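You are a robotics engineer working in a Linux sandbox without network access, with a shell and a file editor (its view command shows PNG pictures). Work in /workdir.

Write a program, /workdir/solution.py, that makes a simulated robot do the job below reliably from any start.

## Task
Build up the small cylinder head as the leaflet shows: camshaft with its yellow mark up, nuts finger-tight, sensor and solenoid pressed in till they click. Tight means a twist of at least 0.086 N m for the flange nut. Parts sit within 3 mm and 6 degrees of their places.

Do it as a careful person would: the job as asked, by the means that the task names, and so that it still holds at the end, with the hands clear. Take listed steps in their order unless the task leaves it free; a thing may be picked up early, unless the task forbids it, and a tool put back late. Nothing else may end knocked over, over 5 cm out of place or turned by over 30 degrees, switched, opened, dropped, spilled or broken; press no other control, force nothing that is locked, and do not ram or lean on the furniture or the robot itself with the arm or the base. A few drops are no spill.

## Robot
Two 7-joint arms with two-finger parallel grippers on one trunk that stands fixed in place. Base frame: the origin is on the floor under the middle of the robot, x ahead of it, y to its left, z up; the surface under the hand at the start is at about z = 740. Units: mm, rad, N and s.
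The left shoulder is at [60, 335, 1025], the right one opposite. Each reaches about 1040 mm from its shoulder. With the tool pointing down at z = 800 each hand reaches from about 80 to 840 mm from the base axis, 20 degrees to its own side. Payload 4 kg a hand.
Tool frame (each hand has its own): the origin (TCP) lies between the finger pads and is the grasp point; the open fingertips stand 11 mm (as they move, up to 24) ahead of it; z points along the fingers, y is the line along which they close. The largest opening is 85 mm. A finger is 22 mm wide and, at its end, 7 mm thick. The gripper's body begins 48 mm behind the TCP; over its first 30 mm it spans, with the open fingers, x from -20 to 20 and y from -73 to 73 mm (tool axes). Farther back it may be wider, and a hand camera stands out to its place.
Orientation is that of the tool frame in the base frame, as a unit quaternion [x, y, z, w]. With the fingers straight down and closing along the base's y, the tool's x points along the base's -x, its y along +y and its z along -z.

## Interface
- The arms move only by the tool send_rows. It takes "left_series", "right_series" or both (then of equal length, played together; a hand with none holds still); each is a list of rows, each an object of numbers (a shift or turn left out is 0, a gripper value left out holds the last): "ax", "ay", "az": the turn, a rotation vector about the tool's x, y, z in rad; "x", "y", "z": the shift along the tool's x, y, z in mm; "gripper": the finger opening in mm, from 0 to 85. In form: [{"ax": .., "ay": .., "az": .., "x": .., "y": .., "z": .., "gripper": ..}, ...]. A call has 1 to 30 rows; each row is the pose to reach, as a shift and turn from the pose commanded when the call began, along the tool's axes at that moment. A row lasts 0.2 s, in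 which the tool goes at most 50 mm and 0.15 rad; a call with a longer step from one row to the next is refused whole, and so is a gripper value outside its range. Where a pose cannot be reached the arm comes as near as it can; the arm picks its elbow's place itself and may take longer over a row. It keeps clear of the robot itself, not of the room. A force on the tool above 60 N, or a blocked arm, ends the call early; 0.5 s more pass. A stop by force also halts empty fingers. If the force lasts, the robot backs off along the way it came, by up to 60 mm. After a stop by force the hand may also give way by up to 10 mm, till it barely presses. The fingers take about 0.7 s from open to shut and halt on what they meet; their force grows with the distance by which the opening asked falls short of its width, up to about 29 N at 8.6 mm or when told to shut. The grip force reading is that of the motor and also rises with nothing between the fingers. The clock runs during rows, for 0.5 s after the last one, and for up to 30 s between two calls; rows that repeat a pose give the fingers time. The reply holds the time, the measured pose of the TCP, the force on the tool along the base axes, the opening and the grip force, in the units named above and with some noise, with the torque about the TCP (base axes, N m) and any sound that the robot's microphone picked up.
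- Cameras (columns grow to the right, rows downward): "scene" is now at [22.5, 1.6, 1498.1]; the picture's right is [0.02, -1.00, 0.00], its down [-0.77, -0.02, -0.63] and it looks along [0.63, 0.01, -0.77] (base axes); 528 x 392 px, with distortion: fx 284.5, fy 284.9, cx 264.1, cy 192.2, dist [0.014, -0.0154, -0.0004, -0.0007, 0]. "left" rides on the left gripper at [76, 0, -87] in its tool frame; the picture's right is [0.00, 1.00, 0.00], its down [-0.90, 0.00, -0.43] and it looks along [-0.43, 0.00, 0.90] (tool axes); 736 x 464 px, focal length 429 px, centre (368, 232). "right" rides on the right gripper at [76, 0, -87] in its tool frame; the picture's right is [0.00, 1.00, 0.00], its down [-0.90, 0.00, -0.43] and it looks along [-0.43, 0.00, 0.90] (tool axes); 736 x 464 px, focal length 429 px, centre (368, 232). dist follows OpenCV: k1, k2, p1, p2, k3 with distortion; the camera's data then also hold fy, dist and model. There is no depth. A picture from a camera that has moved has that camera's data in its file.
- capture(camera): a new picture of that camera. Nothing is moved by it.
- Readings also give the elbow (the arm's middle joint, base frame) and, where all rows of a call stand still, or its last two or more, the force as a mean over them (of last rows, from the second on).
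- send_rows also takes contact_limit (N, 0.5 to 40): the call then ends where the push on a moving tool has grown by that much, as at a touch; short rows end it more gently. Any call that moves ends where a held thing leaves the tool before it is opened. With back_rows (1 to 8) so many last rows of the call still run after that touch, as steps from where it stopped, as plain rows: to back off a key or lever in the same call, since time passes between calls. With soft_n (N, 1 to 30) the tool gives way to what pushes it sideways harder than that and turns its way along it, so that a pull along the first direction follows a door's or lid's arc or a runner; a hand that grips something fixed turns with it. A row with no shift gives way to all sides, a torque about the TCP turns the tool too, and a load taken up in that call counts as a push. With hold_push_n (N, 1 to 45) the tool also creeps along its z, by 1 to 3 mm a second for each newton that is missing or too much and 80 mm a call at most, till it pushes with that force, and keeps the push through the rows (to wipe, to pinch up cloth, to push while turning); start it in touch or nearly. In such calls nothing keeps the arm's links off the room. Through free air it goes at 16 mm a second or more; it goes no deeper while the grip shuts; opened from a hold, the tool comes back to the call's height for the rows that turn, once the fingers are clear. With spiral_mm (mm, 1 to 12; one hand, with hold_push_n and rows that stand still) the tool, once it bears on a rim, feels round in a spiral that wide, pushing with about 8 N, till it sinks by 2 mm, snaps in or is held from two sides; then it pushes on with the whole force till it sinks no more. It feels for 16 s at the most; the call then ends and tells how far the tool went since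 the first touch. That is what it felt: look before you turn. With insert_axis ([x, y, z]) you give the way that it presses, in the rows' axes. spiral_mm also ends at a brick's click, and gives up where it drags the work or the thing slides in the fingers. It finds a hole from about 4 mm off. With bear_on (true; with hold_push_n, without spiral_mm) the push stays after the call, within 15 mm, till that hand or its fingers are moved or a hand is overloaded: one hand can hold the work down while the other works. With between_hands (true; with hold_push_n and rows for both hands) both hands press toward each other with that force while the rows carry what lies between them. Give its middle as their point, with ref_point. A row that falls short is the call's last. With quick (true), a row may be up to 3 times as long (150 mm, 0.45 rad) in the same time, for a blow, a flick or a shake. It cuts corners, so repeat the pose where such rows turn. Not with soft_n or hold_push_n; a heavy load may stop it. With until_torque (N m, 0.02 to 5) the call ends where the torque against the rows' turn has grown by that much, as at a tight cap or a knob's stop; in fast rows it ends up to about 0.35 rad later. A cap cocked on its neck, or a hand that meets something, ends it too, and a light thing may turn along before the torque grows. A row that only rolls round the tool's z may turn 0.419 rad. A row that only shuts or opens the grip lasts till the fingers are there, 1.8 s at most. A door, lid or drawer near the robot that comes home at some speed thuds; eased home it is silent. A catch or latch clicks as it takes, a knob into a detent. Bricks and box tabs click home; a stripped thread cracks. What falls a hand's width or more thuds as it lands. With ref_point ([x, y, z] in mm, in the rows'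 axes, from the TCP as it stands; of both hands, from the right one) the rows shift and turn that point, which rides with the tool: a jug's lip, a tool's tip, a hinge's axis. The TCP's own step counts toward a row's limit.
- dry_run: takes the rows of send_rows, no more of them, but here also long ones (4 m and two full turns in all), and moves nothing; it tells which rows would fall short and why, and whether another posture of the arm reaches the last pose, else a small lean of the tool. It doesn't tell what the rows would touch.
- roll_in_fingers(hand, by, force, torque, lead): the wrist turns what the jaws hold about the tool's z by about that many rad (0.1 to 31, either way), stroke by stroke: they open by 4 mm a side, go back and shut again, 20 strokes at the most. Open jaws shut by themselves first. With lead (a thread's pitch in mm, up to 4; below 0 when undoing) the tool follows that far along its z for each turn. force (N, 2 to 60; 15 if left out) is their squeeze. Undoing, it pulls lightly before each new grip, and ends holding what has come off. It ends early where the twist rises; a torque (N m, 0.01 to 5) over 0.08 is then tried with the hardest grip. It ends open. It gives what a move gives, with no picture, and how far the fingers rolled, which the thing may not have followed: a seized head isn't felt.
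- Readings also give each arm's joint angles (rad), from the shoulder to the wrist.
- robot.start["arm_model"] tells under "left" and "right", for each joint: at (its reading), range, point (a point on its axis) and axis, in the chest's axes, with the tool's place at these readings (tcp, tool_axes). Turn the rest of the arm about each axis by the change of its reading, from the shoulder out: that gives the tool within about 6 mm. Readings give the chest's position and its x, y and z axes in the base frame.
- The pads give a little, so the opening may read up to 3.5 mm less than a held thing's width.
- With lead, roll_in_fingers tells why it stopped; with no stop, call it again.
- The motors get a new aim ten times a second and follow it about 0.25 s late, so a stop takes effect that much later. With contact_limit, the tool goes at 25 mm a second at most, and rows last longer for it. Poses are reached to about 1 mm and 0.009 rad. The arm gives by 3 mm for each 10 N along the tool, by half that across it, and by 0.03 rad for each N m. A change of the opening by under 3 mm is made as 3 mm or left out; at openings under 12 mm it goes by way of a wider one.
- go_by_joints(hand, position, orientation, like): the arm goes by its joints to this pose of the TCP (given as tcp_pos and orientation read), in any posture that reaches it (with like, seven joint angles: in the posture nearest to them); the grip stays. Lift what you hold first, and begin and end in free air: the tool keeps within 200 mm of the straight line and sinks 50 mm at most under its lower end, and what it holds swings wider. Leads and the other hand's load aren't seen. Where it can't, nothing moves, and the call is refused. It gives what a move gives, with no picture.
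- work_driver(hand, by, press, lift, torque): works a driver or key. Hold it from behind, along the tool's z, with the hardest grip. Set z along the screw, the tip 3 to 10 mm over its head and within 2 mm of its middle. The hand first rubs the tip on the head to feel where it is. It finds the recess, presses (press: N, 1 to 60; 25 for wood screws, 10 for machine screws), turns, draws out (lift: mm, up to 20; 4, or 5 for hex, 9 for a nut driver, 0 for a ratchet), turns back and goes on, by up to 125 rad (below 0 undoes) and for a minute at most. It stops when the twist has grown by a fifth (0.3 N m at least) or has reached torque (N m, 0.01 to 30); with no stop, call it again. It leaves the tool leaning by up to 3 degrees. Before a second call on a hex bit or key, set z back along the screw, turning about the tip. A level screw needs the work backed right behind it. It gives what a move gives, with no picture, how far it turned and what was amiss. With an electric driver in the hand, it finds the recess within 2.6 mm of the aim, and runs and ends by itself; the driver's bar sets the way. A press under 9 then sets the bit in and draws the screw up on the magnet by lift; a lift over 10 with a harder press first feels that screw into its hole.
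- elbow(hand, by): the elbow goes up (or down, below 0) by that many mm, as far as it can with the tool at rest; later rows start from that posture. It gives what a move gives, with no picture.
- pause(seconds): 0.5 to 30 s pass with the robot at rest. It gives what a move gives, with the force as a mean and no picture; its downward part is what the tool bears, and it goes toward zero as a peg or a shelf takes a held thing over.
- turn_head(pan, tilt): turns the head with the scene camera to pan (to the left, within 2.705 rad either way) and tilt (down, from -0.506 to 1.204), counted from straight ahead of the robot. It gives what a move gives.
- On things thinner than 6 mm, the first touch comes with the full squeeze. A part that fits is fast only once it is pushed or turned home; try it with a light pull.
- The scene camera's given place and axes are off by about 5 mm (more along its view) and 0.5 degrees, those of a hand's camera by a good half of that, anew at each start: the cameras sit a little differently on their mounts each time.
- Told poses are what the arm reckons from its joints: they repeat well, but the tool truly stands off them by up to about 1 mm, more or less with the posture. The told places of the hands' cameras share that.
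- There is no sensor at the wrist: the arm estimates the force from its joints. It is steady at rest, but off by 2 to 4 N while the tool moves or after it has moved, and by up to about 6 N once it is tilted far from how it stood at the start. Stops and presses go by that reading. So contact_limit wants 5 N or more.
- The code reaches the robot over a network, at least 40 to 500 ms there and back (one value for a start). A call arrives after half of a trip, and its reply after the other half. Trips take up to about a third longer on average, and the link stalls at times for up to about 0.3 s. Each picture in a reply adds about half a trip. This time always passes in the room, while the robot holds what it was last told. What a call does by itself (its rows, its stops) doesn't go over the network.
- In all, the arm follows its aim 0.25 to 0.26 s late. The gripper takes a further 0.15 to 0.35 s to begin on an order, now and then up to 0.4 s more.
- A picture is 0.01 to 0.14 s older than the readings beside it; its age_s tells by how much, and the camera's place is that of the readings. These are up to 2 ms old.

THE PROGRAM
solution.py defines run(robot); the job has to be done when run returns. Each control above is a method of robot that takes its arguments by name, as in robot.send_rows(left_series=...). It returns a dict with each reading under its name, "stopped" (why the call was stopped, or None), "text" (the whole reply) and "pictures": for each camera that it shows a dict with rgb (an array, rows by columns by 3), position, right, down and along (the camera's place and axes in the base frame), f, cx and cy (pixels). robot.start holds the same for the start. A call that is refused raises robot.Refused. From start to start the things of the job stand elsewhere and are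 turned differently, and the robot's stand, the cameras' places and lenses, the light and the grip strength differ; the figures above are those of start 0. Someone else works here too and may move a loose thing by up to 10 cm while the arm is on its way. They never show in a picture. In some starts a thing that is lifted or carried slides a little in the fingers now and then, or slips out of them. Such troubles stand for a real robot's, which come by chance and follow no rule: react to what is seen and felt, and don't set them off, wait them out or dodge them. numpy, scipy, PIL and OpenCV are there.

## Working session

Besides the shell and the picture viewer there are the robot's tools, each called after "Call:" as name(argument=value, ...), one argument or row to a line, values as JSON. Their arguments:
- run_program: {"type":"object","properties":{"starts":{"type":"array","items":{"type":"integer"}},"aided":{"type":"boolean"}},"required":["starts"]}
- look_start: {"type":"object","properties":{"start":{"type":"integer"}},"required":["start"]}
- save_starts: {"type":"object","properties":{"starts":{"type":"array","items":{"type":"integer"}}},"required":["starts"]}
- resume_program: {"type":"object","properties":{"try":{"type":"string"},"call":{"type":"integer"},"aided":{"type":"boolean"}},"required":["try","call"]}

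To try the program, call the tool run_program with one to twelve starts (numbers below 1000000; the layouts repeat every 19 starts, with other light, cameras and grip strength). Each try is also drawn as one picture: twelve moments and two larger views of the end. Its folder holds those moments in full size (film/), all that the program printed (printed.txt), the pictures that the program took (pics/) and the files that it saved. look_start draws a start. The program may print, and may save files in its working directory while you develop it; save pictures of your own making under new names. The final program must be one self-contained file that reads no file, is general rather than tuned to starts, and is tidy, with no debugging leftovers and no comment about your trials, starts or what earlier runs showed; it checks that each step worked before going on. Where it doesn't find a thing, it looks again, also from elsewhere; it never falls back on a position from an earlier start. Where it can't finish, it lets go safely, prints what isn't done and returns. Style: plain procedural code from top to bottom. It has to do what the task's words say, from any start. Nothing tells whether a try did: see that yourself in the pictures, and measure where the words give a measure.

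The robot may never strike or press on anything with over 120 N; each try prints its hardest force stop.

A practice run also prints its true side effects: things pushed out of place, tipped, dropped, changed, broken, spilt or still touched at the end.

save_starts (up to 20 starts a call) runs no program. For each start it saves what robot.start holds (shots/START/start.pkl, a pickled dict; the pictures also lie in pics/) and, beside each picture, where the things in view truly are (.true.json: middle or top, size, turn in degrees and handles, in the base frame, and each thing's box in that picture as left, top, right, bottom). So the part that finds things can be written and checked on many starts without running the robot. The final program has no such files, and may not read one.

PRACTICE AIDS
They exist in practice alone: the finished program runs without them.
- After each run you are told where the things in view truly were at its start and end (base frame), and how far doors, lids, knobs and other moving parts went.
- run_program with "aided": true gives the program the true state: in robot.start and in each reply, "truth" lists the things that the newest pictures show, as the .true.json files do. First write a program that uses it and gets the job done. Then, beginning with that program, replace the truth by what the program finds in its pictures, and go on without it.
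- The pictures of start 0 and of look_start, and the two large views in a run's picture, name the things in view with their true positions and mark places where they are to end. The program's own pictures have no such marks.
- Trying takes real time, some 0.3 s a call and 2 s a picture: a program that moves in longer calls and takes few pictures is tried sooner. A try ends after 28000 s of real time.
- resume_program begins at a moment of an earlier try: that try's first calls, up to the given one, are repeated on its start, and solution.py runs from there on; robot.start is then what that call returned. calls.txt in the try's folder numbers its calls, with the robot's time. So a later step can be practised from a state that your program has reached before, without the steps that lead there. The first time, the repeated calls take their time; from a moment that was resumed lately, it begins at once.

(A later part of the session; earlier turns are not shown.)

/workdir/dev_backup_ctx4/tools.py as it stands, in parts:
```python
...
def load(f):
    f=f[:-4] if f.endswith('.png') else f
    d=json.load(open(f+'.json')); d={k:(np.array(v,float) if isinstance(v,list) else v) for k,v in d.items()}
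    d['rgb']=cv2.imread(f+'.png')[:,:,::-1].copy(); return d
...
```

```bash
cd /workdir/dev; cat > undef.py <<'E'
import ast,sys,builtins
tree=ast.parse(open(sys.argv[1]).read())
def stores(n):
    s=set()
    for x in ast.walk(n):
        if isinstance(x,ast.Name) and not isinstance(x.ctx,ast.Load): s.add(x.id)
        elif isinstance(x,ast.arg): s.add(x.arg)
        elif isinstance(x,(ast.FunctionDef,ast.ClassDef)): s.add(x.name)
        elif isinstance(x,ast.alias): s.add((x.asname or x.name).split('.')[0])
        elif isinstance(x,ast.ExceptHandler) and x.name: s.add(x.name)
    return s
loads=lambda n:{x.id for x in ast.walk(n) if isinstance(x,ast.Name) and isinstance(x.ctx,ast.Load)}
top=set()
for n in tree.body: top|={n.name} if isinstance(n,(ast.FunctionDef,ast.ClassDef)) else stores(n)
for n in tree.body:
    u=loads(n)-stores(n)-top-set(dir(builtins))
    if u: print('UNDEFINED',u,getattr(n,'name',n.lineno))
    if isinstance(n,ast.FunctionDef):
        u=stores(n)-loads(n)-{n.name,'_'}
        if u: print('unused local',u,n.name)
        u=(stores(n)-{n.name})&top-{'_','a','x','y','z','s','r','side','hand','radius','yaw','way','lean','tilt','roll','height','turned'}
        if u: print('shadows',u,n.name)
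print('unused globals',top-loads(tree))
E
python3 undef.py ../solution.py
```

```text
unused local {'covered'} cover
unused local {'hand'} dev_twist
unused globals {'_OUT', 'run'}
```

Call:
run_program(
  starts=[109,108,111,103],
  aided=true,
)

```text
start 109: the program ran to its end; ended at 2732 s after 852 calls; force stops 0; side effects: none; picture: runs/014_start109/film.png
truly, at the start (base frame, mm): small cylinder head middle [607.0, 159.0, 804.0], turned -135.0 degrees; bucket tappet middle [689.0, 11.0, 752.0], turned 120.0 degrees; bucket tappet middle [622.0, -53.0, 752.0], turned 57.0 degrees; bucket tappet middle [619.0, -315.0, 752.0], turned 135.0 degrees; bucket tappet middle [733.0, -191.0, 752.0], turned -116.0 degrees; short camshaft middle [694.0, 450.0, 785.0], turned -94.0 degrees; camshaft bearing cap middle [462.0, 385.0, 750.0], turned -151.0 degrees; camshaft bearing cap middle [507.0, 309.0, 750.0], turned 95.0 degrees; flange nut middle [708.0, -313.0, 746.0], turned 122.0 degrees; flange nut middle [551.0, -307.0, 746.0], turned -4.0 degrees; flange nut middle [888.0, -213.0, 746.0], turned -165.0 degrees; flange nut middle [689.0, -69.0, 746.0], turned 116.0 degrees; cam sensor middle [762.0, -42.0, 753.0], turned 61.0 degrees; oil solenoid middle [787.0, 135.0, 752.0], turned 12.0 degrees; sensor stand middle [805.0, -109.0, 755.0], turned -73.0 degrees
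truly, at the end (base frame, mm): small cylinder head middle [607.0, 159.0, 804.0], turned -135.0 degrees; short camshaft middle [628.0, 160.0, 839.0], turned -135.0 degrees; camshaft bearing cap middle [656.0, 189.0, 849.0], turned -135.0 degrees; camshaft bearing cap middle [579.0, 111.0, 849.0], turned 46.0 degrees; flange nut middle [639.0, 205.0, 865.0], turned 144.0 degrees; flange nut middle [596.0, 93.0, 865.0], turned -12.0 degrees; flange nut middle [673.0, 172.0, 865.0], turned -148.0 degrees; flange nut middle [561.0, 127.0, 865.0], turned 108.0 degrees; cam sensor middle [515.0, 127.0, 829.0], turned -134.0 degrees; oil solenoid middle [580.0, 193.0, 835.0], turned 139.0 degrees
The cylinder head is built up.

start 108: the program ran to its end; ended at 1928 s after 684 calls; force stops 0; side effects: none; picture: runs/014_start108/film.png
truly, at the start (base frame, mm): small cylinder head middle [604.0, -36.0, 804.0], turned -76.0 degrees; bucket tappet middle [785.0, -331.0, 752.0], turned -142.0 degrees; bucket tappet middle [478.0, -343.0, 752.0], turned -26.0 degrees; bucket tappet middle [561.0, -205.0, 752.0], turned -178.0 degrees; bucket tappet middle [496.0, -154.0, 752.0], turned -136.0 degrees; short camshaft middle [504.0, 231.0, 785.0], turned -86.0 degrees; camshaft bearing cap middle [597.0, 186.0, 750.0], turned 121.0 degrees; camshaft bearing cap middle [409.0, -18.0, 750.0], turned -86.0 degrees; flange nut middle [450.0, -271.0, 746.0], turned -13.0 degrees; flange nut middle [476.0, -59.0, 746.0], turned -8.0 degrees; flange nut middle [616.0, -426.0, 746.0], turned -87.0 degrees; flange nut middle [532.0, -482.0, 746.0], turned -154.0 degrees; cam sensor middle [421.0, -207.0, 752.0], turned -83.0 degrees; oil solenoid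 middle [604.0, -295.0, 758.0], turned 42.0 degrees; sensor stand middle [622.0, -300.0, 755.0], turned -101.0 degrees; camshaft rest middle [505.0, 216.0, 763.0], turned -86.0 degrees
truly, at the end (base frame, mm): small cylinder head middle [605.0, -36.0, 804.0], turned -76.0 degrees; bucket tappet middle [625.0, -61.0, 810.0], turned -129.0 degrees; bucket tappet middle [599.0, 46.0, 810.0], turned 26.0 degrees; bucket tappet middle [612.0, -5.0, 810.0], turned -105.0 degrees; short camshaft middle [615.0, -19.0, 839.0], turned -76.0 degrees; camshaft bearing cap middle [606.0, 20.0, 849.0], turned 104.0 degrees; camshaft bearing cap middle [632.0, -87.0, 849.0], turned -77.0 degrees; cam sensor middle [584.0, -132.0, 829.0], turned 145.0 degrees; oil solenoid middle [562.0, -42.0, 835.0], turned 152.0 degrees
The cylinder head is built up.

start 111: the program ran to its end; ended at 2049 s after 717 calls; force stops 0; side effects: none; picture: runs/014_start111/film.png
truly, at the start (base frame, mm): small cylinder head middle [533.0, -32.0, 804.0], turned -78.0 degrees; bucket tappet middle [419.0, -12.0, 752.0], turned -177.0 degrees; bucket tappet middle [727.0, -297.0, 752.0], turned -84.0 degrees; bucket tappet middle [541.0, -315.0, 752.0], turned 43.0 degrees; bucket tappet middle [446.0, -362.0, 752.0], turned -140.0 degrees; short camshaft middle [449.0, 294.0, 785.0], turned -90.0 degrees; camshaft bearing cap middle [676.0, 354.0, 750.0], turned 136.0 degrees; camshaft bearing cap middle [595.0, 159.0, 750.0], turned -142.0 degrees; flange nut middle [714.0, -206.0, 746.0], turned 97.0 degrees; flange nut middle [435.0, -317.0, 746.0], turned -144.0 degrees; flange nut middle [664.0, -100.0, 746.0], turned -9.0 degrees; flange nut middle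 [695.0, -422.0, 746.0], turned 97.0 degrees; cam sensor middle [530.0, -224.0, 752.0], turned -10.0 degrees; oil solenoid middle [481.0, -234.0, 752.0], turned 111.0 degrees; camshaft rest middle [449.0, 279.0, 763.0], turned -90.0 degrees; sensor stand middle [648.0, -284.0, 755.0], turned -83.0 degrees
truly, at the end (base frame, mm): small cylinder head middle [533.0, -32.0, 804.0], turned -78.0 degrees; bucket tappet middle [530.0, 50.0, 810.0], turned -105.0 degrees; bucket tappet middle [552.0, -57.0, 810.0], turned -162.0 degrees; short camshaft middle [543.0, -14.0, 839.0], turned -78.0 degrees; camshaft bearing cap middle [535.0, 26.0, 849.0], turned 102.0 degrees; camshaft bearing cap middle [558.0, -83.0, 849.0], turned 100.0 degrees; cam sensor middle [509.0, -127.0, 829.0], turned -172.0 degrees; oil solenoid middle [490.0, -36.0, 835.0], turned 150.0 degrees; camshaft rest middle [449.0, 279.0, 763.0], turned -90.0 degrees
The cylinder head is built up.

start 103: the program ran to its end; ended at 1941 s after 700 calls; force stops 0; side effects: none; picture: runs/014_start103/film.png
truly, at the start (base frame, mm): small cylinder head middle [628.0, 49.0, 804.0], turned 111.0 degrees; bucket tappet middle [517.0, -77.0, 752.0], turned -89.0 degrees; bucket tappet middle [735.0, -88.0, 752.0], turned 16.0 degrees; bucket tappet middle [695.0, -376.0, 752.0], turned 170.0 degrees; bucket tappet middle [628.0, -183.0, 752.0], turned -174.0 degrees; short camshaft middle [582.0, 309.0, 785.0], turned -76.0 degrees; camshaft bearing cap middle [484.0, 407.0, 750.0], turned 177.0 degrees; camshaft bearing cap middle [431.0, 124.0, 750.0], turned -53.0 degrees; flange nut middle [618.0, -128.0, 746.0], turned -158.0 degrees; flange nut middle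 [574.0, -149.0, 746.0], turned 102.0 degrees; flange nut middle [535.0, -161.0, 746.0], turned -147.0 degrees; flange nut middle [688.0, -258.0, 746.0], turned -34.0 degrees; cam sensor middle [843.0, -220.0, 752.0], turned -59.0 degrees; oil solenoid middle [694.0, -475.0, 752.0], turned -165.0 degrees; camshaft rest middle [585.0, 294.0, 763.0], turned -76.0 degrees; sensor stand middle [762.0, -239.0, 755.0], turned -76.0 degrees
truly, at the end (base frame, mm): small cylinder head middle [629.0, 49.0, 804.0], turned 111.0 degrees; bucket tappet middle [605.0, 71.0, 810.0], turned -23.0 degrees; bucket tappet middle [626.0, 17.0, 810.0], turned -109.0 degrees; short camshaft middle [621.0, 30.0, 839.0], turned 111.0 degrees; camshaft bearing cap middle [596.0, 96.0, 849.0], turned 111.0 degrees; camshaft bearing cap middle [635.0, -7.0, 849.0], turned -69.0 degrees; flange nut middle [658.0, 1.0, 865.0], turned -171.0 degrees; flange nut middle [613.0, -16.0, 865.0], turned 82.0 degrees; flange nut middle [618.0, 104.0, 865.0], turned -157.0 degrees; flange nut middle [573.0, 87.0, 865.0], turned -52.0 degrees; cam sensor middle [637.0, 147.0, 829.0], turned 96.0 degrees; oil solenoid middle [670.0, 60.0, 835.0], turned 127.0 degrees
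The cylinder head is built up.
```

```bash
cd /workdir; for s in 109 108; do echo == $s; grep -E "LOST|MISLAID|HUNT|MARK|STUCK|NOT |CLICK|TIGHT|END|Traceback|TWIST|GONE|SPIRAL|HIGH" runs/014_start$s/log.txt | cut -c1-220; done
```

```text
== 109
 330.2 NOT TAKEN
 338.3 GONE tappet [733.04 -191.89 751.99]
 488.5    MARK left 0.25 0.55 [0.02 0.36 0.01] true [628 159 839] tilt 0
 560.8    MARK left 0.15 0.54 [-0.51 -0.04 0.01] true [628 159 839] tilt 0
 599.0 LOST cap p=[507.3 309.3 807.9] F=[-0.3 -1.8 1.2] T=[0.38 0.1 -0.11] gap=54.1 gf=1.7 j7=1.038
 600.2 MISLAID cap [507.56 309.8 794.52]
 600.2 NOT TAKEN
 607.0    MARK left 0.21 0.53 [-0.39 -0.06 -0.02] true [628 159 839] tilt 0
 657.2    HUNT cap [505.94 312.23 749.81] 21 4 -> [505.62 312.28 749.8] [0 0 1] 0.78 true [505 312 750] tilt 0
 734.8    MARK left 0.1 0.53 [-0.21 0.02 -0.01] true [628 159 839] tilt 0
 993.8    TIGHT
1008.4 TWIST [[0.11 0.21 12.9] [0.36 0.28 12.9] [1.23 0.35 13.2] [2.11 0.39 13.2] [2.83 0.37 13.2] [3.81 0.38 13.2] [4.58 0.32 13.2] [5.45 0.46 13.5]]
1031.6    MARK left -0.08 0.53 [-0.45 1.13 0.02] true [628 159 839] tilt 0
1076.8 LOST nut p=[660.7 -227.8 801.4] F=[2.2 0 -0.6] T=[-0.05 0.16 0.18] gap=0.0 gf=29.6 j7=0.192
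1078.0 MISLAID nut [659.99 -228.11 780.18]
1094.4    MARK left -0.05 0.54 [-0.39 1.12 0.04] true [628 159 839] tilt 0
1151.5    HUNT nut [700.53 -248.72 746] 21 4 -> [699.89 -248.82 748.25] [-1 0.04 -0.04] 0.43 true [700 -248 748] tilt 90
1220.6 MISLAID nut [509.95 10.11 748.63]
1236.3    MARK left 0.03 0.53 [-0.31 1.25 0.03] true [628 159 839] tilt 0
1287.8    HUNT nut [510.29 10.1 746.01] 21 4 -> [510.01 10.22 746] [-0 -0 1] 0.74 true [510 10 746] tilt 0
1557.6    TIGHT
1567.1 TWIST [[-0 0.03 12.9] [0.34 0.12 12.9] [1.03 0.23 13.2] [1.72 0.3 13.2] [2.87 0.33 13.2]]
1581.4    MARK left 1.56 0.54 [-0.16 -0.03 -0] true [628 160 839] tilt 1
1848.0    TIGHT
1869.8    MARK left 2.2 0.52 [-0.86 0.99 0.03] true [628 160 839] tilt 2
1909.9    MARK left 1 0.57 [-0.63 1.18 0.04] true [628 160 839] tilt 1
1970.0 MISLAID nut [611.03 -40.63 745.85]
1987.9    MARK left 1.06 0.55 [-0.79 1.01 0.02] true [628 160 839] tilt 1
2047.5    HUNT nut [611.59 -40.5 745.99] 21 4 -> [610.79 -40.55 746] [-0 -0 1] 0.64 true [610 -40 746] tilt 0
2323.6    TIGHT
2338.1    MARK left 1.42 0.55 [-0.54 0.22 0.04] true [628 160 839] tilt 1
2422.7    MARK left 1.49 0.53 [-0.64 0 -0.01] true [628 160 839] tilt 1
2520.1    CLICK -0.37
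2531.4    MARK left 1.49 0.55 [-0.68 0.2 0.01] true [628 160 839] tilt 1
2609.6    MARK left 1.43 0.54 [-0.38 0.32 0.04] true [628 160 839] tilt 1
2701.5    CLICK -0.36
2712.2    MARK left 1.54 0.54 [-0.26 0.08 0.04] true [628 160 839] tilt 1
2722.9 END tappet [-28 13 70] 0
2722.9 END tappet [-80 14 70] 0
2722.9 END tappet [82 14 70] 0
2722.9 END tappet [29 14 70] 0
2722.9 END camshaft [-15 14 99] 1
2722.9 END cap [-55 14 109] 0
2722.9 END cap [55 14 109] 0
2722.9 END nut [-54 -10 125] 0
2722.9 END nut [56 39 125] 0
2722.9 END nut [-55 38 125] 0
2722.9 END nut [56 -10 125] 0
2722.9 END sensor [89 -43 89] 0
2722.9 END solenoid [-4 -43 95] 0
== 108
 156.2 NOT TAKEN
 210.7 GONE tappet [477.23 -344.31 751.9]
 386.2    MARK left 0.37 0.52 [0.02 -0.38 0.05] true [615 -18 839] tilt 0
 443.2    MARK right 0.46 0.51 [-0.55 -0.08 0.02] true [615 -18 839] tilt 0
 503.6    MARK left 0.84 0.55 [0.01 -0.33 0.03] true [615 -18 839] tilt 0
 746.0    TIGHT
 757.0 TWIST [[0 0.12 12.8] [0.8 0.21 12.8] [1.49 0.14 13.2] [2.19 0.11 13.2] [3.23 0.2 13.2] [3.92 0.14 13.2] [4.73 0.19 13.2] [5.43 0.22 13.2]]
 769.0    MARK right 0.8 0.5 [-0.21 0.11 0.02] true [615 -18 839] tilt 0
1010.2    TIGHT
1018.8 TWIST [[-0 -0.06 13.2] [0.32 0.01 12.8] [1.15 0.05 13.2] [1.88 0.09 13.2] [2.61 0.17 13.2] [3.69 0.31 13.2]]
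1033.5    MARK right 1.28 0.51 [-0.2 -0.19 0.02] true [615 -18 839] tilt 1
1265.8    TIGHT
1279.8    MARK right 1.73 0.48 [-0.17 0.19 0.04] true [615 -19 839] tilt 1
1301.3    MARK right -0.09 0.5 [-0.1 -0.04 0.03] true [615 -19 839] tilt 1
1550.0    TIGHT
1559.7    MARK left -0.68 0.54 [0.07 -0.29 0.03] true [615 -19 839] tilt 1
1587.6 NOT TAKEN
1601.7    MARK left -0.58 0.53 [0.12 -0.25 0.06] true [615 -19 839] tilt 1
1665.8    MARK right -0.83 0.55 [0.36 -0.11 0.03] true [615 -19 839] tilt 1
1740.3    CLICK -0.23
1752.6    MARK left -0.74 0.56 [0.12 -0.2 0.05] true [615 -19 839] tilt 1
1812.6    MARK right -0.83 0.51 [0.83 -0.2 0.02] true [615 -19 839] tilt 1
1898.1    CLICK -0.25
1913.2    MARK right -0.92 0.5 [0.11 0.02 0.03] true [615 -19 839] tilt 1
1920.7 END tappet [28 15 71] 0
1920.7 END tappet [-83 14 71] 0
1920.7 END tappet [80 15 71] 0
1920.7 END tappet [-30 15 71] 0
1920.7 END camshaft [-16 15 100] 1
1920.7 END cap [-56 15 110] 0
1920.7 END cap [55 16 110] 0
1920.7 END nut [-56 -9 126] 0
1920.7 END nut [-56 39 126] 0
1920.7 END nut [54 -9 126] 0
1920.7 END nut [54 40 126] 0
1920.7 END sensor [87 -41 90] 0
1920.7 END solenoid [-5 -42 96] 0
```

View /workdir/runs/014_start108/film.png

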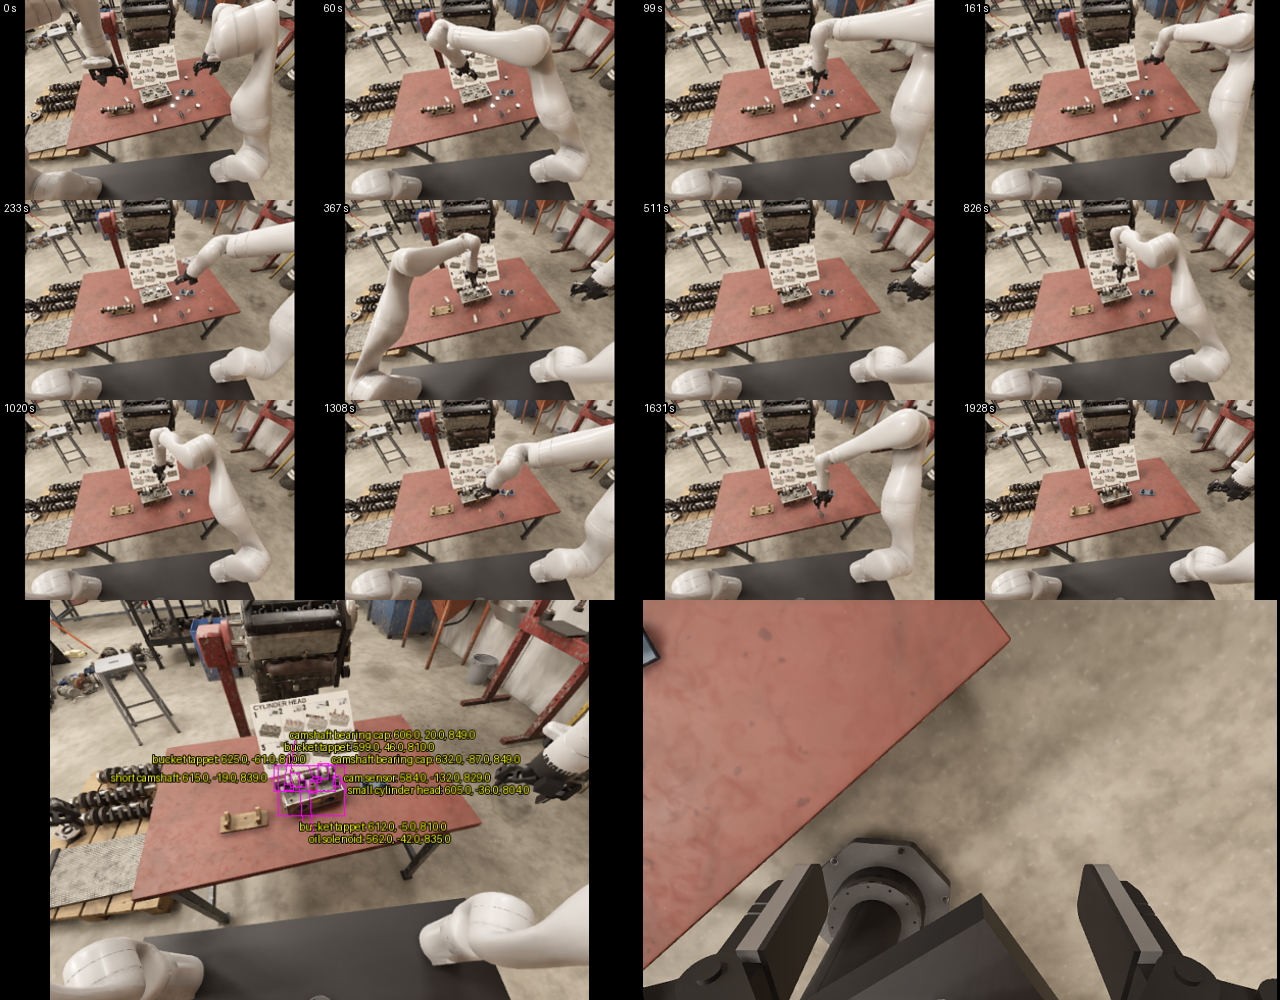

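```bash
cd /workdir; for s in 111 103; do echo == $s; grep -E "LOST|MISLAID|HUNT|STUCK|NOT |CLICK|TIGHT|END camsh|Traceback|TWIST|GONE|SPIRAL|HIGH" runs/014_start$s/log.txt | cut -c1-220; grep MARK runs/014_start$s/log.txt | awk '{printf "%s/%s ", $4, $NF}'; echo; done; for d in runs/010_* runs/014_*; do echo $d $(ls -l --time-style=+%H:%M $d | awk 'NR>1{printf "%s:%s ", $7,$6}'); done; ls runs/014_start108/pics | wc -l; du -sh runs; df -h /workdir | tail -1
```

```text
== 111
 116.1 NOT TAKEN
 151.2 LOST tappet p=[682.9 -49.3 810.6] F=[0.4 1.2 -0.2] T=[-0.03 0.06 0.05] gap=0.0 gf=30.3 j7=0.953
 152.2 MISLAID tappet [682.98 -49.31 784.3]
 199.9    HUNT tappet [706.76 -63.44 752.02] 21 4 -> [706.79 -63.69 752] [-0 -0 1] 0.61 true [707 -64 752] tilt 0
 607.7    SPIRAL proud cap -0.46
 868.3    TIGHT
 880.5 TWIST [[0.1 0.15 13.2] [0.51 0.19 12.8] [1.28 0.23 13.2] [2.1 0.29 13.2] [2.77 0.32 13.2] [3.44 0.37 13.2] [4.46 0.43 13.2] [5.39 0.42 13.2]]
1163.0    TIGHT
1175.1 TWIST [[0 0.22 12.8] [0.57 0.24 12.8] [1.24 0.31 13.2] [1.91 0.29 13.2] [2.83 0.33 13.2] [3.75 0.36 13.2] [4.48 0.4 13.2] [5.4 0.36 13.5]]
1430.4    TIGHT
1680.3    TIGHT
1863.6    CLICK -0.58
1915.4    HIGH CARRY
2017.1    CLICK -0.53
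2040.6 END camshaft [-15 14 99] 1
1.26/1 1.28/1 1.38/1 1.98/1 -0.13/1 -0.6/1 -1.05/2 -2.09/3 -0.31/1 -0.38/1 -0.56/1 -0.65/1 -0.6/1 
== 103
 374.2 NOT TAKEN
 441.0 GONE cap [430.77 123.29 749.87]
 776.7    TIGHT
 787.5 TWIST [[-0 -0.09 13.3] [0.92 0.02 12.8] [1.49 0.11 12.8] [2.42 0.17 13.3] [2.99 0.19 13.3] [3.97 0.2 13.3] [4.8 0.21 13.3] [5.62 0.22 13.3]]
1074.8    TIGHT
1085.6 TWIST [[-0 -0.01 13.3] [0.7 0.01 12.8] [1.39 0.15 13.3] [2.34 0.17 13.3] [2.92 0.14 13.3] [3.87 0.18 13.3] [4.79 0.17 13.3] [5.62 0.2 13.3]]
1329.5    TIGHT
1612.8    TIGHT
1759.6    CLICK -0.59
1912.1    CLICK 0.1
1932.9 END camshaft [-15 14 99] 2
-0.56/1 -0.56/1 -0.56/1 -0.53/1 -0.55/0 -5.73/5 0.24/1 1/2 2.1/3 -0.09/1 0.62/2 0.52/2 0.75/2 0.77/2 0.62/2 
runs/010_start100 calls.txt:00:00 film.png:00:00 log.txt:15:36 printed.txt:15:36 shots.pkl:15:36 solution.py:15:26
runs/010_start101 calls.txt:00:00 film.png:00:00 log.txt:16:03 printed.txt:15:25 shots.pkl:16:03 solution.py:15:25
runs/010_start102 calls.txt:00:00 film.png:00:00 log.txt:16:08 printed.txt:15:25 shots.pkl:16:08 solution.py:15:25
runs/010_start103 calls.txt:00:00 film.png:00:00 log.txt:16:03 printed.txt:16:03 shots.pkl:16:03 solution.py:15:26
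runs/010_start104 calls.txt:00:00 film.png:00:00 log.txt:16:09 printed.txt:15:25 shots.pkl:16:08 solution.py:15:25
runs/010_start105 calls.txt:00:00 film.png:00:00 log.txt:16:07 printed.txt:15:25 shots.pkl:16:07 solution.py:15:25
runs/010_start106 calls.txt:00:00 film.png:00:00 log.txt:16:05 printed.txt:15:25 shots.pkl:16:05 solution.py:15:25
runs/010_start107 calls.txt:00:00 film.png:00:00 log.txt:16:04 printed.txt:15:26 shots.pkl:16:04 solution.py:15:26
runs/010_start108 calls.txt:00:00 film.png:00:00 log.txt:16:04 printed.txt:16:04 shots.pkl:16:04 solution.py:15:25
runs/010_start109 calls.txt:00:00 film.png:00:00 log.txt:15:38 printed.txt:15:37 shots.pkl:15:37 solution.py:15:25
runs/010_start110 calls.txt:00:00 film.png:00:00 log.txt:16:05 printed.txt:15:25 shots.pkl:16:05 solution.py:15:25
runs/010_start111 calls.txt:00:00 film.png:00:00 log.txt:16:11 printed.txt:16:11 shots.pkl:16:11 solution.py:15:26
runs/014_start103 calls.txt:00:00 film:23:09 film.png:00:00 log.txt:23:08 pics:23:08 printed.txt:23:08 shots.pkl:23:08 solution.py:22:13
runs/014_start108 calls.txt:00:00 film:23:07 film.png:00:00 log.txt:23:06 pics:23:06 printed.txt:23:06 shots.pkl:23:06 solution.py:22:13
runs/014_start109 calls.txt:00:00 film:23:23 film.png:00:00 log.txt:23:22 pics:23:22 printed.txt:23:21 shots.pkl:23:22 solution.py:22:13
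runs/014_start111 calls.txt:00:00 film:23:10 film.png:00:00 log.txt:23:09 pics:23:09 printed.txt:23:09 shots.pkl:23:09 solution.py:22:13
230
651M	runs
/dev/vda        252G  2.2G   80G   3% /
```

```bash
cd /workdir; grep -h -B3 -A1 "TIGHT" runs/014_start108/log.txt | cut -c1-330 | head -24; echo; awk '$1>1329 && $1<1345 || $1>787 && $1<1110' runs/014_start103/log.txt | grep -v "shot\|settled" | cut -c1-260
```

```text
 707.4    felt <[0.09 0.31 0.09] [0.12 -0.09 0.13]> p=[607.5 -92.9 887.2] F=[-0.6 0.5 0.4] T=[-0.16 0.02 0.01] gap=20.0 gf=0.0 j7=-2.906
 744.8    reply right the twist at the wrist rose to the torque asked for | fingers rolled: 4.276 | strokes: 4 p=[607.4 -93.1 887.4] F=[-0.9 1.6 0.4] T=[-0.3 -0.04 0.07] gap=20.0 gf=0.1 j7=-0.609
 744.8    rolled 0.28 [-0.29 0.06 1.24]
 746.0    TIGHT
 757.0 TWIST [[0 0.12 12.8] [0.8 0.21 12.8] [1.49 0.14 13.2] [2.19 0.11 13.2] [3.23 0.2 13.2] [3.92 0.14 13.2] [4.73 0.19 13.2] [5.43 0.22 13.2]]
--
 969.1    felt <[0.16 0.49 0.72] [0 0.18 0.18]> p=[654.2 -81.6 886.7] F=[-0.6 0.3 1.2] T=[-0.11 -0.1 -0.03] gap=22.9 gf=0.2 j7=-2.724
1008.9    reply right the twist at the wrist rose to the torque asked for | fingers rolled: 5.62 | strokes: 4 p=[654.4 -82 886] F=[0 0.2 0.9] T=[-0.07 0.08 -0.05] gap=23.1 gf=0.1 j7=-1.527
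1008.9    rolled 0.11 [-0.21 -0.09 -0.19]
1010.2    TIGHT
1018.8 TWIST [[-0 -0.06 13.2] [0.32 0.01 12.8] [1.15 0.05 13.2] [1.88 0.09 13.2] [2.61 0.17 13.2] [3.69 0.31 13.2]]
--
1239.2    felt <[0.64 0.08 0.46] [0 0.03 -0.25]> p=[581.4 13.4 886.1] F=[-0.6 1.1 -0.8] T=[-0.35 0.03 -0.07] gap=20.0 gf=0.0 j7=-2.806
1264.6    reply right the twist at the wrist rose to the torque asked for | fingers rolled: 2.513 | strokes: 3 p=[582.2 13.6 885.8] F=[0.3 -0.4 1.1] T=[-0.09 -0.05 -0.09] gap=20.0 gf=0.1 j7=-1.484
1264.6    rolled 0.07 [0.25 -0.13 -0.19]
1265.8    TIGHT
1268.4       shot 79 right
--
1511.9    felt <[0.47 -0.37 -0.85] [0.02 -0.26 -0.51]> p=[628 24.9 888.3] F=[0.9 0.3 -0.6] T=[-0.12 0.15 -0.01] gap=20.0 gf=0.1 j7=2.745
1548.8    reply left the twist at the wrist rose to the torque asked for | fingers rolled: 4.276 | strokes: 4 p=[628.7 24.9 886.4] F=[0.8 -0.5 1.3] T=[0.12 0.08 -0.04] gap=20.0 gf=0.1 j7=0.236
1548.8    rolled -0.17 [0.13 -0.18 -0.38]
1550.0    TIGHT
1552.6       shot 87 left

 787.5 TWIST [[-0 -0.09 13.3] [0.92 0.02 12.8] [1.49 0.11 12.8] [2.42 0.17 13.3] [2.99 0.19 13.3] [3.97 0.2 13.3] [4.8 0.21 13.3] [5.62 0.22 13.3]]
 790.7    head <[-0.14 -0.4 -0.17] [-0 -0.02 -0]> 0.79
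 790.7    inspect nut 1 [-0.11 -0.04 0.52] 0.66 true [613 -16 865] tilt 0
 796.7    MARK right -5.73 0.49 [-0.26 0.51 0.04] true [621 30 839] tilt 5
 819.4    felt <[-1.66 0.01 0.97] [-0.06 -0.41 0.01]> p=[615.9 39.2 852.5] F=[0.5 -1.8 1.5] T=[0.21 0.03 0.29] gap=36.8 gf=0.0 j7=0.459
 822.5    shut p=[616.5 37 852.1] F=[2.3 -2.6 2] T=[0.35 0.34 0.05] gap=23.5 gf=37.6 j7=0.463
 832.0    MARK left 0.24 0.5 [-0.25 0.14 0.04] true [621 30 839] tilt 1
 846.9    things sta[760 -239]0.39 nut[688 -257]0.53
 846.9 PLAN nut 2.32 right seat
 854.2    hover [0 -0.5 0.06] <[-0.02 -0.5 0.06] [-6.09 -0 0]> 0.81
 859.6    felt <[0.33 -0.33 0.75] [0.19 -0.16 0.21]> p=[687.5 -257.3 766.9] F=[0.9 -1 1.7] T=[0 0.09 -0.14] gap=27.3 gf=0.0 j7=0.707
 862.9    shut p=[688.1 -258.5 768] F=[0.4 -0.8 0.5] T=[-0.04 0.08 -0.13] gap=12.8 gf=37.8 j7=0.717
 865.3    held <[-0.31 0 -0] [-0.02 0.05 0.01]> 0.65 <[-0.05 -0 -0.38] [-0.02 0.05 0.01]> 0.65
 865.3    bring over 2.36 27
 865.3    carry 32 [480 40] top 0 worst 0.44
 873.3    held <[0.04 0 -0.02] [-0.05 0.06 -0]> 0.53 <[0.03 0 0] [-0.05 0.06 -0]> 0.53
 873.3    head <[0.59 -0.17 0.31] [0.05 0 -0.01]> 0.72
 876.5    held <[-0.03 -0.04 -0.01] [-0.11 -0.09 -0]> 0.52 <[0 -0.04 -0.06] [-0.11 -0.1 -0]> 0.52
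 876.5    head <[-0.03 -0.15 0.07] [0 0.01 -0.02]> 0.71
 881.4    felt <[0.18 -0.11 -2.56] [-0.25 0.19 0.3]> p=[573.4 87.1 894.3] F=[0.2 -1.1 5.7] T=[0 0.18 -0.06] gap=12.8 gf=37.5 j7=0.133
 881.4    proud nut 6.56
 887.0    first turn 2.98 [-0.6 -0.3 -0.5] p=[572.8 86.8 893.8] F=[0.4 -1.6 4.5] T=[-0.19 0.02 -0.04] gap=12.8 gf=37.6 j7=-2.559
 889.9    reply right stopped in row 10 (right hand): the force on the tool changed by as much as was asked |  p=[572.9 86.9 893.8] F=[1.1 -0.7 -0.3] T=[-0.24 0.04 -0.04] gap=12.8 gf=37.9 j7=-2.557
 889.9    felt <[-0.16 -0 7] [-0.35 0.25 -0.03]> p=[572.9 86.9 893.8] F=[1.1 -0.7 -0.3] T=[-0.24 0.04 -0.04] gap=12.8 gf=37.9 j7=-2.557
 903.3    felt <[0.09 -0.24 -0.08] [-0 -0.21 0.14]> p=[573.6 87 894.9] F=[-1 -0.2 1.1] T=[-0.08 -0.09 0.01] gap=23.2 gf=0.0 j7=-1.836
 962.9    reply right None | fingers rolled: 13.614 | strokes: 5 p=[573 86.6 893] F=[0.8 1.3 1.2] T=[-0.25 0.07 -0.18] gap=20.0 gf=0.1 j7=-2.653
 962.9    rolled 4.39 [-0.35 -0.36 5.28]
 963.8    felt <[-0.03 0.42 0.01] [0 0.2 -0.11]> p=[573 87.2 892.1] F=[0.7 1.9 1.3] T=[-0.37 0.12 -0.2] gap=20.0 gf=0.0 j7=-2.66
1034.8    reply right None | fingers rolled: 15.882 | strokes: 6 p=[573.1 86.7 890.3] F=[-0.8 0.7 2.2] T=[-0.15 -0.21 -0.05] gap=21.2 gf=0.1 j7=-2.8
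1034.8    rolled 1.23 [-0.25 -0.26 2.58]
1035.8    felt <[0.02 -0.22 -0.05] [-0 0.36 -0.04]> p=[573.5 86.8 889] F=[-1.8 1.2 2] T=[-0.22 -0.36 -0.07] gap=21.2 gf=0.0 j7=-2.805
1073.6    reply right the twist at the wrist rose to the torque asked for | fingers rolled: 5.166 | strokes: 4 p=[573.3 86.9 888.2] F=[-0.5 0.2 2.4] T=[-0.01 -0.1 0] gap=20.0 gf=0.0 j7=-1.004
1073.6    rolled 0.2 [-0.05 -0.06 0.48]
1074.8    TIGHT
1085.6 TWIST [[-0 -0.01 13.3] [0.7 0.01 12.8] [1.39 0.15 13.3] [2.34 0.17 13.3] [2.92 0.14 13.3] [3.87 0.18 13.3] [4.79 0.17 13.3] [5.62 0.2 13.3]]
1088.5    head <[-0.37 0.24 -0.42] [-0.06 0.02 -0]> 0.81
1088.5    inspect nut 1 [-0.07 -0.07 0.41] 0.77 true [573 87 865] tilt 0
1094.1    MARK right 1 0.52 [-0.22 0.35 0.04] true [621 30 839] tilt 2
1099.2    things nut[618 -127]0.61 nut[534 -161]0.53
1099.2 PLAN nut 2.71 left seat
1329.5    TIGHT
1332.0    head <[0.18 0.47 -0.55] [-0.01 -0.02 0.01]> 0.81
1332.0    inspect nut 1 [-0.15 -0.04 0.29] 0.62 true [618 104 865] tilt 0
1337.2    MARK left 2.1 0.5 [0.23 -0.15 0.05] true [621 30 839] tilt 3
```

```bash
cd /workdir; cat > dev/tilt.py <<'E'
import pickle,sys
for d in sys.argv[1:]:
    L=pickle.load(open(d+'/shots.pkl','rb')); out=[];last=None
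    for s in L:
        for t in s['truth'] or []:
            if t['name']=='short camshaft' and t['centre'][2]>830:
                if t['tilt']!=last: out.append('%d(prev %d):%s'%(s['time'],pt if last is not None else 0,t['tilt']))
                last=t['tilt'];pt=s['time']
    print(d,' '.join(out))
print(t)
E
python3 dev/tilt.py runs/014_*; awk '$1>500 && $1<790' runs/014_start103/log.txt | grep -v "settled" | cut -c1-200 | tail -32
```

```text
runs/014_start103 337(prev 0):0 352(prev 340):1 520(prev 508):0 570(prev 557):2 790(prev 570):5 832(prev 796):1 1088(prev 876):2 1332(prev 1134):3 1360(prev 1337):1 1615(prev 1403):2
runs/014_start108 364(prev 0):1 368(prev 364):0 1021(prev 810):1
runs/014_start109 461(prev 0):0 1571(prev 1339):1 1851(prev 1635):2 1909(prev 1869):1
runs/014_start111 469(prev 0):0 484(prev 471):1 1433(prev 1229):2 1683(prev 1479):3 1719(prev 1694):1
{'name': 'camshaft rest', 'centre': [449.0, 279.0, 763.0], 'size': [170.0, 70.0, 46.0], 'yaw': -90.0, 'tilt': 0, 'foot_top_z': [740.0, 786.0]}
 550.1    bring over 2.02 27
 550.1    carry 14 [560 -50] top 0 worst 0
 553.9       shot 66 right
 553.9    held <[0.03 0.03 -0.01] [0.14 -0.04 -0]> 0.55 <[0.03 0.03 -0] [0.14 -0.04 -0]> 0.55
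 553.9    head <[-0.38 -0.06 0.04] [0.09 0.01 -0.02]> 0.69
 557.2       shot 67 right
 557.2    held <[0.01 -0 -0.01] [0.2 -0.04 -0.01]> 0.56 <[0.02 0 -0.03] [0.21 -0.04 -0.01]> 0.56
 557.2    head <[0.08 -0.2 -0.02] [-0.03 0 0]> 0.68
 562.1    felt <[-0.19 0.04 -3.2] [0.08 0.48 0.11]> p=[613 -15.9 894.1] F=[-0.8 -1.1 6.7] T=[-0.04 0.12 -0.08] gap=13.3 gf=37.6 j7=-0.548
 562.1    proud nut 7.2
 566.7    first turn 2.3 [-0.4 -0.3 0] p=[612.6 -16.2 894.1] F=[0.2 -1.2 6.4] T=[0.09 0.04 0] gap=13.3 gf=37.5 j7=-2.606
 569.3    felt <[-0.23 0.03 1.2] [-0.26 0 0]> p=[612.7 -16 899.9] F=[0.7 -1 1.2] T=[-0.04 -0.03 -0.09] gap=13.3 gf=38.0 j7=-2.604
 570.5       shot 68 right
 570.5    held <[-1.68 0 0.02] [0.04 0.51 -0.01]> 0.4 <[-0.08 -0.04 2.07] [-0.01 0.15 -0.01]> 0.27
 570.5    head <[-0.16 0.21 0.2] [0.01 -0.04 -0]> 0.7
 578.8    felt <[-0.46 -0.51 -2.55] [0.47 -0.06 -0.34]> p=[614.4 -15.5 893.6] F=[-0.7 -2 6.9] T=[0.11 0.05 -0.04] gap=13.3 gf=37.8 j7=-0.529
 578.8    proud nut 6.55
 584.0    reply right stopped in row 10 (right hand): it sank and bears again, or is held from two sides | the right tool went since the first touch: [-0.3, -0.2, -0.1] p=[614.1 -15.7 893.5] F=[0.8 -0
 584.0    pushed 5 [-0.3 -0.2 -0.1] p=[614.1 -15.7 893.5] F=[0.8 -0.2 2.6] T=[0.11 0.08 0.03] gap=12.8 gf=37.5 j7=-0.529
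 588.6    first turn 2.32 [-2.2 -1.4 -0.6] p=[611.9 -17.1 892.9] F=[2 0.4 5.2] T=[0.13 0.16 -0.08] gap=12.8 gf=37.7 j7=-2.595
 591.1    felt <[-0.08 0.09 6.9] [0 0 0]> p=[611.9 -17 893] F=[4.9 1.8 -2.7] T=[0.19 0.04 -0.11] gap=12.8 gf=37.8 j7=-2.595
 605.4    felt <[0.21 0.01 -0.07] [0 -0.11 0.2]> p=[612.7 -16.4 894.7] F=[1.2 -0.9 2.3] T=[-0.03 0.08 0] gap=23.2 gf=0.0 j7=-1.703
 677.3    reply right None | fingers rolled: 16.93 | strokes: 6 p=[612.8 -15.8 891.3] F=[-1.1 0.7 1.7] T=[-0.19 -0.26 -0.07] gap=21.2 gf=0.0 j7=-2.597
 677.3    rolled 3.73 [0.2 0.41 3.77]
 678.3    felt <[0.27 0.95 -0.03] [-0 -0.46 0.09]> p=[611.7 -15.8 891.3] F=[-0.8 0.7 1.6] T=[-0.19 -0.2 -0.03] gap=21.2 gf=0.1 j7=-2.597
 748.9    reply right None | fingers rolled: 15.882 | strokes: 6 p=[612.8 -16 887.7] F=[2.7 -0.4 1.9] T=[0 0.36 -0.03] gap=20.0 gf=0.1 j7=-2.744
 748.9    rolled 0.57 [0.2 0.21 0.17]
 749.9    felt <[-0.14 0.02 -0.89] [-0 0.18 -0.19]> p=[612.7 -16.1 889] F=[2.8 -0.3 1.3] T=[-0.03 0.37 -0.05] gap=20.0 gf=0.0 j7=-2.744
 775.5    reply right the twist at the wrist rose to the torque asked for | fingers rolled: 2.513 | strokes: 3 p=[613.1 -16.1 888.5] F=[0.2 0.2 -0.2] T=[-0.12 0 -0.06] gap=20.0 gf=0.1 j7=-1.564
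 775.5    rolled 0.07 [0.5 0.11 0.97]
 776.7    TIGHT
 787.5 TWIST [[-0 -0.09 13.3] [0.92 0.02 12.8] [1.49 0.11 12.8] [2.42 0.17 13.3] [2.99 0.19 13.3] [3.97 0.2 13.3] [4.8 0.21 13.3] [5.62 0.22 13.3]]
```

```bash
cd /workdir; awk '$1>1559 && $1<1700' runs/014_start108/log.txt | grep -v "settled\|shot" | cut -c1-230; echo; awk '$1>1870 && $1<1990' runs/014_start111/log.txt | grep -v "settled\|shot" | cut -c1-230
```

```text
1559.7    MARK left -0.68 0.54 [0.07 -0.29 0.03] true [615 -19 839] tilt 1
1571.7    things sen[421 -208]0.61
1571.7 PLAN sensor 2.49 left seat
1587.6    reply left None | left hand out of reach, approached as far as the arm can: row 4 (row 4: the arm would meet the other arm; short by 15.0 mm and 0.0 rad) p=[345.5 -223.1 844.1] F=[-3 0.3 0.9] T=[-0.1 -0.14 -0.13] gap=36.
1587.6 NOT TAKEN
1601.7    MARK left -0.58 0.53 [0.12 -0.25 0.06] true [615 -19 839] tilt 1
1619.1    things sen[421 -208]0.61
1619.1 PLAN sensor 4.49 right <[450 -70 740] [120 0 0]> 25 [-168.82 14.32 0] [0 0]
1631.4    hover [-0.04 0.02 -0.25] <[0.25 -0.03 0.05] [0 -0.08 0.03]> 0.59
1636.9    felt <[-0.18 0.09 -0.24] [0.2 0.06 -0.31]> p=[424.5 -207.3 767.8] F=[-0.8 0.5 0.7] T=[-0.2 -0.01 0] gap=39.6 gf=0.1 j7=-0.415
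1640.3    shut p=[424.4 -207.4 768.3] F=[-0.9 0 1] T=[-0.14 -0.24 -0.06] gap=24.4 gf=40.8 j7=-0.403
1642.7    bring over 0.19 38
1642.7    carry 16 [440 -190] top 11.5 worst 0
1651.5    felt <[-0.11 -0.07 -1.32] [-0.1 -0.01 -0.01]> p=[452.6 -73.8 768.4] F=[-0.2 2 3.1] T=[-0.17 -0.12 0.15] gap=24.4 gf=40.7 j7=-1.295
1665.8    MARK right -0.83 0.55 [0.36 -0.11 0.03] true [615 -19 839] tilt 1
1674.0    things sen[450 -70]0.63
1674.0 PLAN sensor 0.83 left seat
1689.4    hover [-0.32 0.34 0.25] <[-0.27 0.11 0.44] [-0.01 0.31 -0.13]> 0.59
1693.9    felt <[-0.29 0.18 0.32] [0.48 0.01 -0.1]> p=[437.1 -48.9 765.6] F=[-0.7 2.6 0.3] T=[-0.44 -0.01 -0.44] gap=37.2 gf=0.0 j7=0.421
1697.2    shut p=[437.6 -48.2 767.2] F=[0.2 0.8 0.9] T=[-0.16 0.09 -0.36] gap=23.5 gf=40.5 j7=0.41
1699.6    held <[-0.13 -0.02 0.06] [-0.18 0.22 -0]> 0.64 <[-0.21 -0.02 -0.17] [-0.2 0.19 -0]> 0.64
1699.6    bring over 0.7 38
1699.6    carry 29 [530 -130] top 0 worst 0.7

1878.9    MARK right -0.56 0.55 [0.07 -0.37 0.07] true [543 -14 839] tilt 1
1891.5    things sta[647 -283]0.56 sen[530 -223]0.57
1891.5 PLAN sensor 4.8 right <[430 -210 740] [-60 0 0]> 25 [66.98 14.32 0] [0 0]
1905.2    hover [0.28 -0.58 0.32] <[-0.3 -0.48 -0.44] [0 0.12 0.01]> 0.69
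1909.1    felt <[-0.18 0.76 -0.81] [0.07 0.12 -0.04]> p=[527.6 -227.4 768.8] F=[-1.4 2.1 0.1] T=[-0.39 -0.15 0.04] gap=38.8 gf=0.1 j7=-2.194
1912.9    shut p=[528.3 -227.8 768.3] F=[-1.2 1.1 0.3] T=[-0.16 -0.15 0.01] gap=24.5 gf=38.4 j7=-2.185
1915.4    bring over 0.33 38
1915.4    HIGH CARRY
1936.0    reply right stopped in row 15 (right hand): the force on the tool changed by as much as was asked |  p=[428.7 -206.3 768.4] F=[-1.5 0.4 2.3] T=[0.04 -0.01 0.26] gap=24.5 gf=37.5 j7=0.6
1936.0    felt <[-1.19 0.23 -1.94] [-0.06 -0.49 0.12]> p=[428.7 -206.3 768.4] F=[-1.5 0.4 2.3] T=[0.04 -0.01 0.26] gap=24.5 gf=37.5 j7=0.6
1945.8    MARK right -0.65 0.54 [0.14 -0.55 0.05] true [543 -14 839] tilt 1
1954.3    things sen[431 -210]0.68
1954.3 PLAN sensor 0.88 right seat
1966.3    hover [0.22 -0.56 0.14] <[-0.17 -0.08 0.59] [-0.01 0.04 -0.24]> 0.64
1971.3    felt <[-0.16 0.48 0.15] [-0.04 0.21 0.42]> p=[444.1 -231.7 765.9] F=[-0.6 1.2 0.9] T=[-0.22 -0.12 0.06] gap=36.5 gf=0.1 j7=2.199
1973.9    shut p=[444.1 -232 766.1] F=[-0.3 2 2.3] T=[-0.35 -0.14 0.12] gap=23.5 gf=38.0 j7=2.201
1976.4    held <[-0.04 0.01 0.01] [-0.34 0.1 -0]> 0.65 <[-0.01 0.01 0.1] [-0.34 0.11 -0]> 0.65
1976.4    bring over 0.2 38
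1976.4    carry 22 [460 -130] top 0 worst 0.45
1982.8    held <[-0.02 -0.03 -0.03] [-0 -0.39 0.05]> 0.56 <[0.4 -0.02 -0.09] [0.01 -1.29 0.07]> 0.56
1982.8    head <[0.6 -0.93 0.44] [-0.16 -0.02 -0.02]> 0.64
1984.6    held <[0.03 0 0] [-0 -0.12 -0]> 0.56 <[0.07 -0.01 -0.01] [-0 -0.14 -0.02]> 0.56
1984.6    head <[0.07 -0.07 -0.32] [-0.01 -0.02 -0]> 0.62
```

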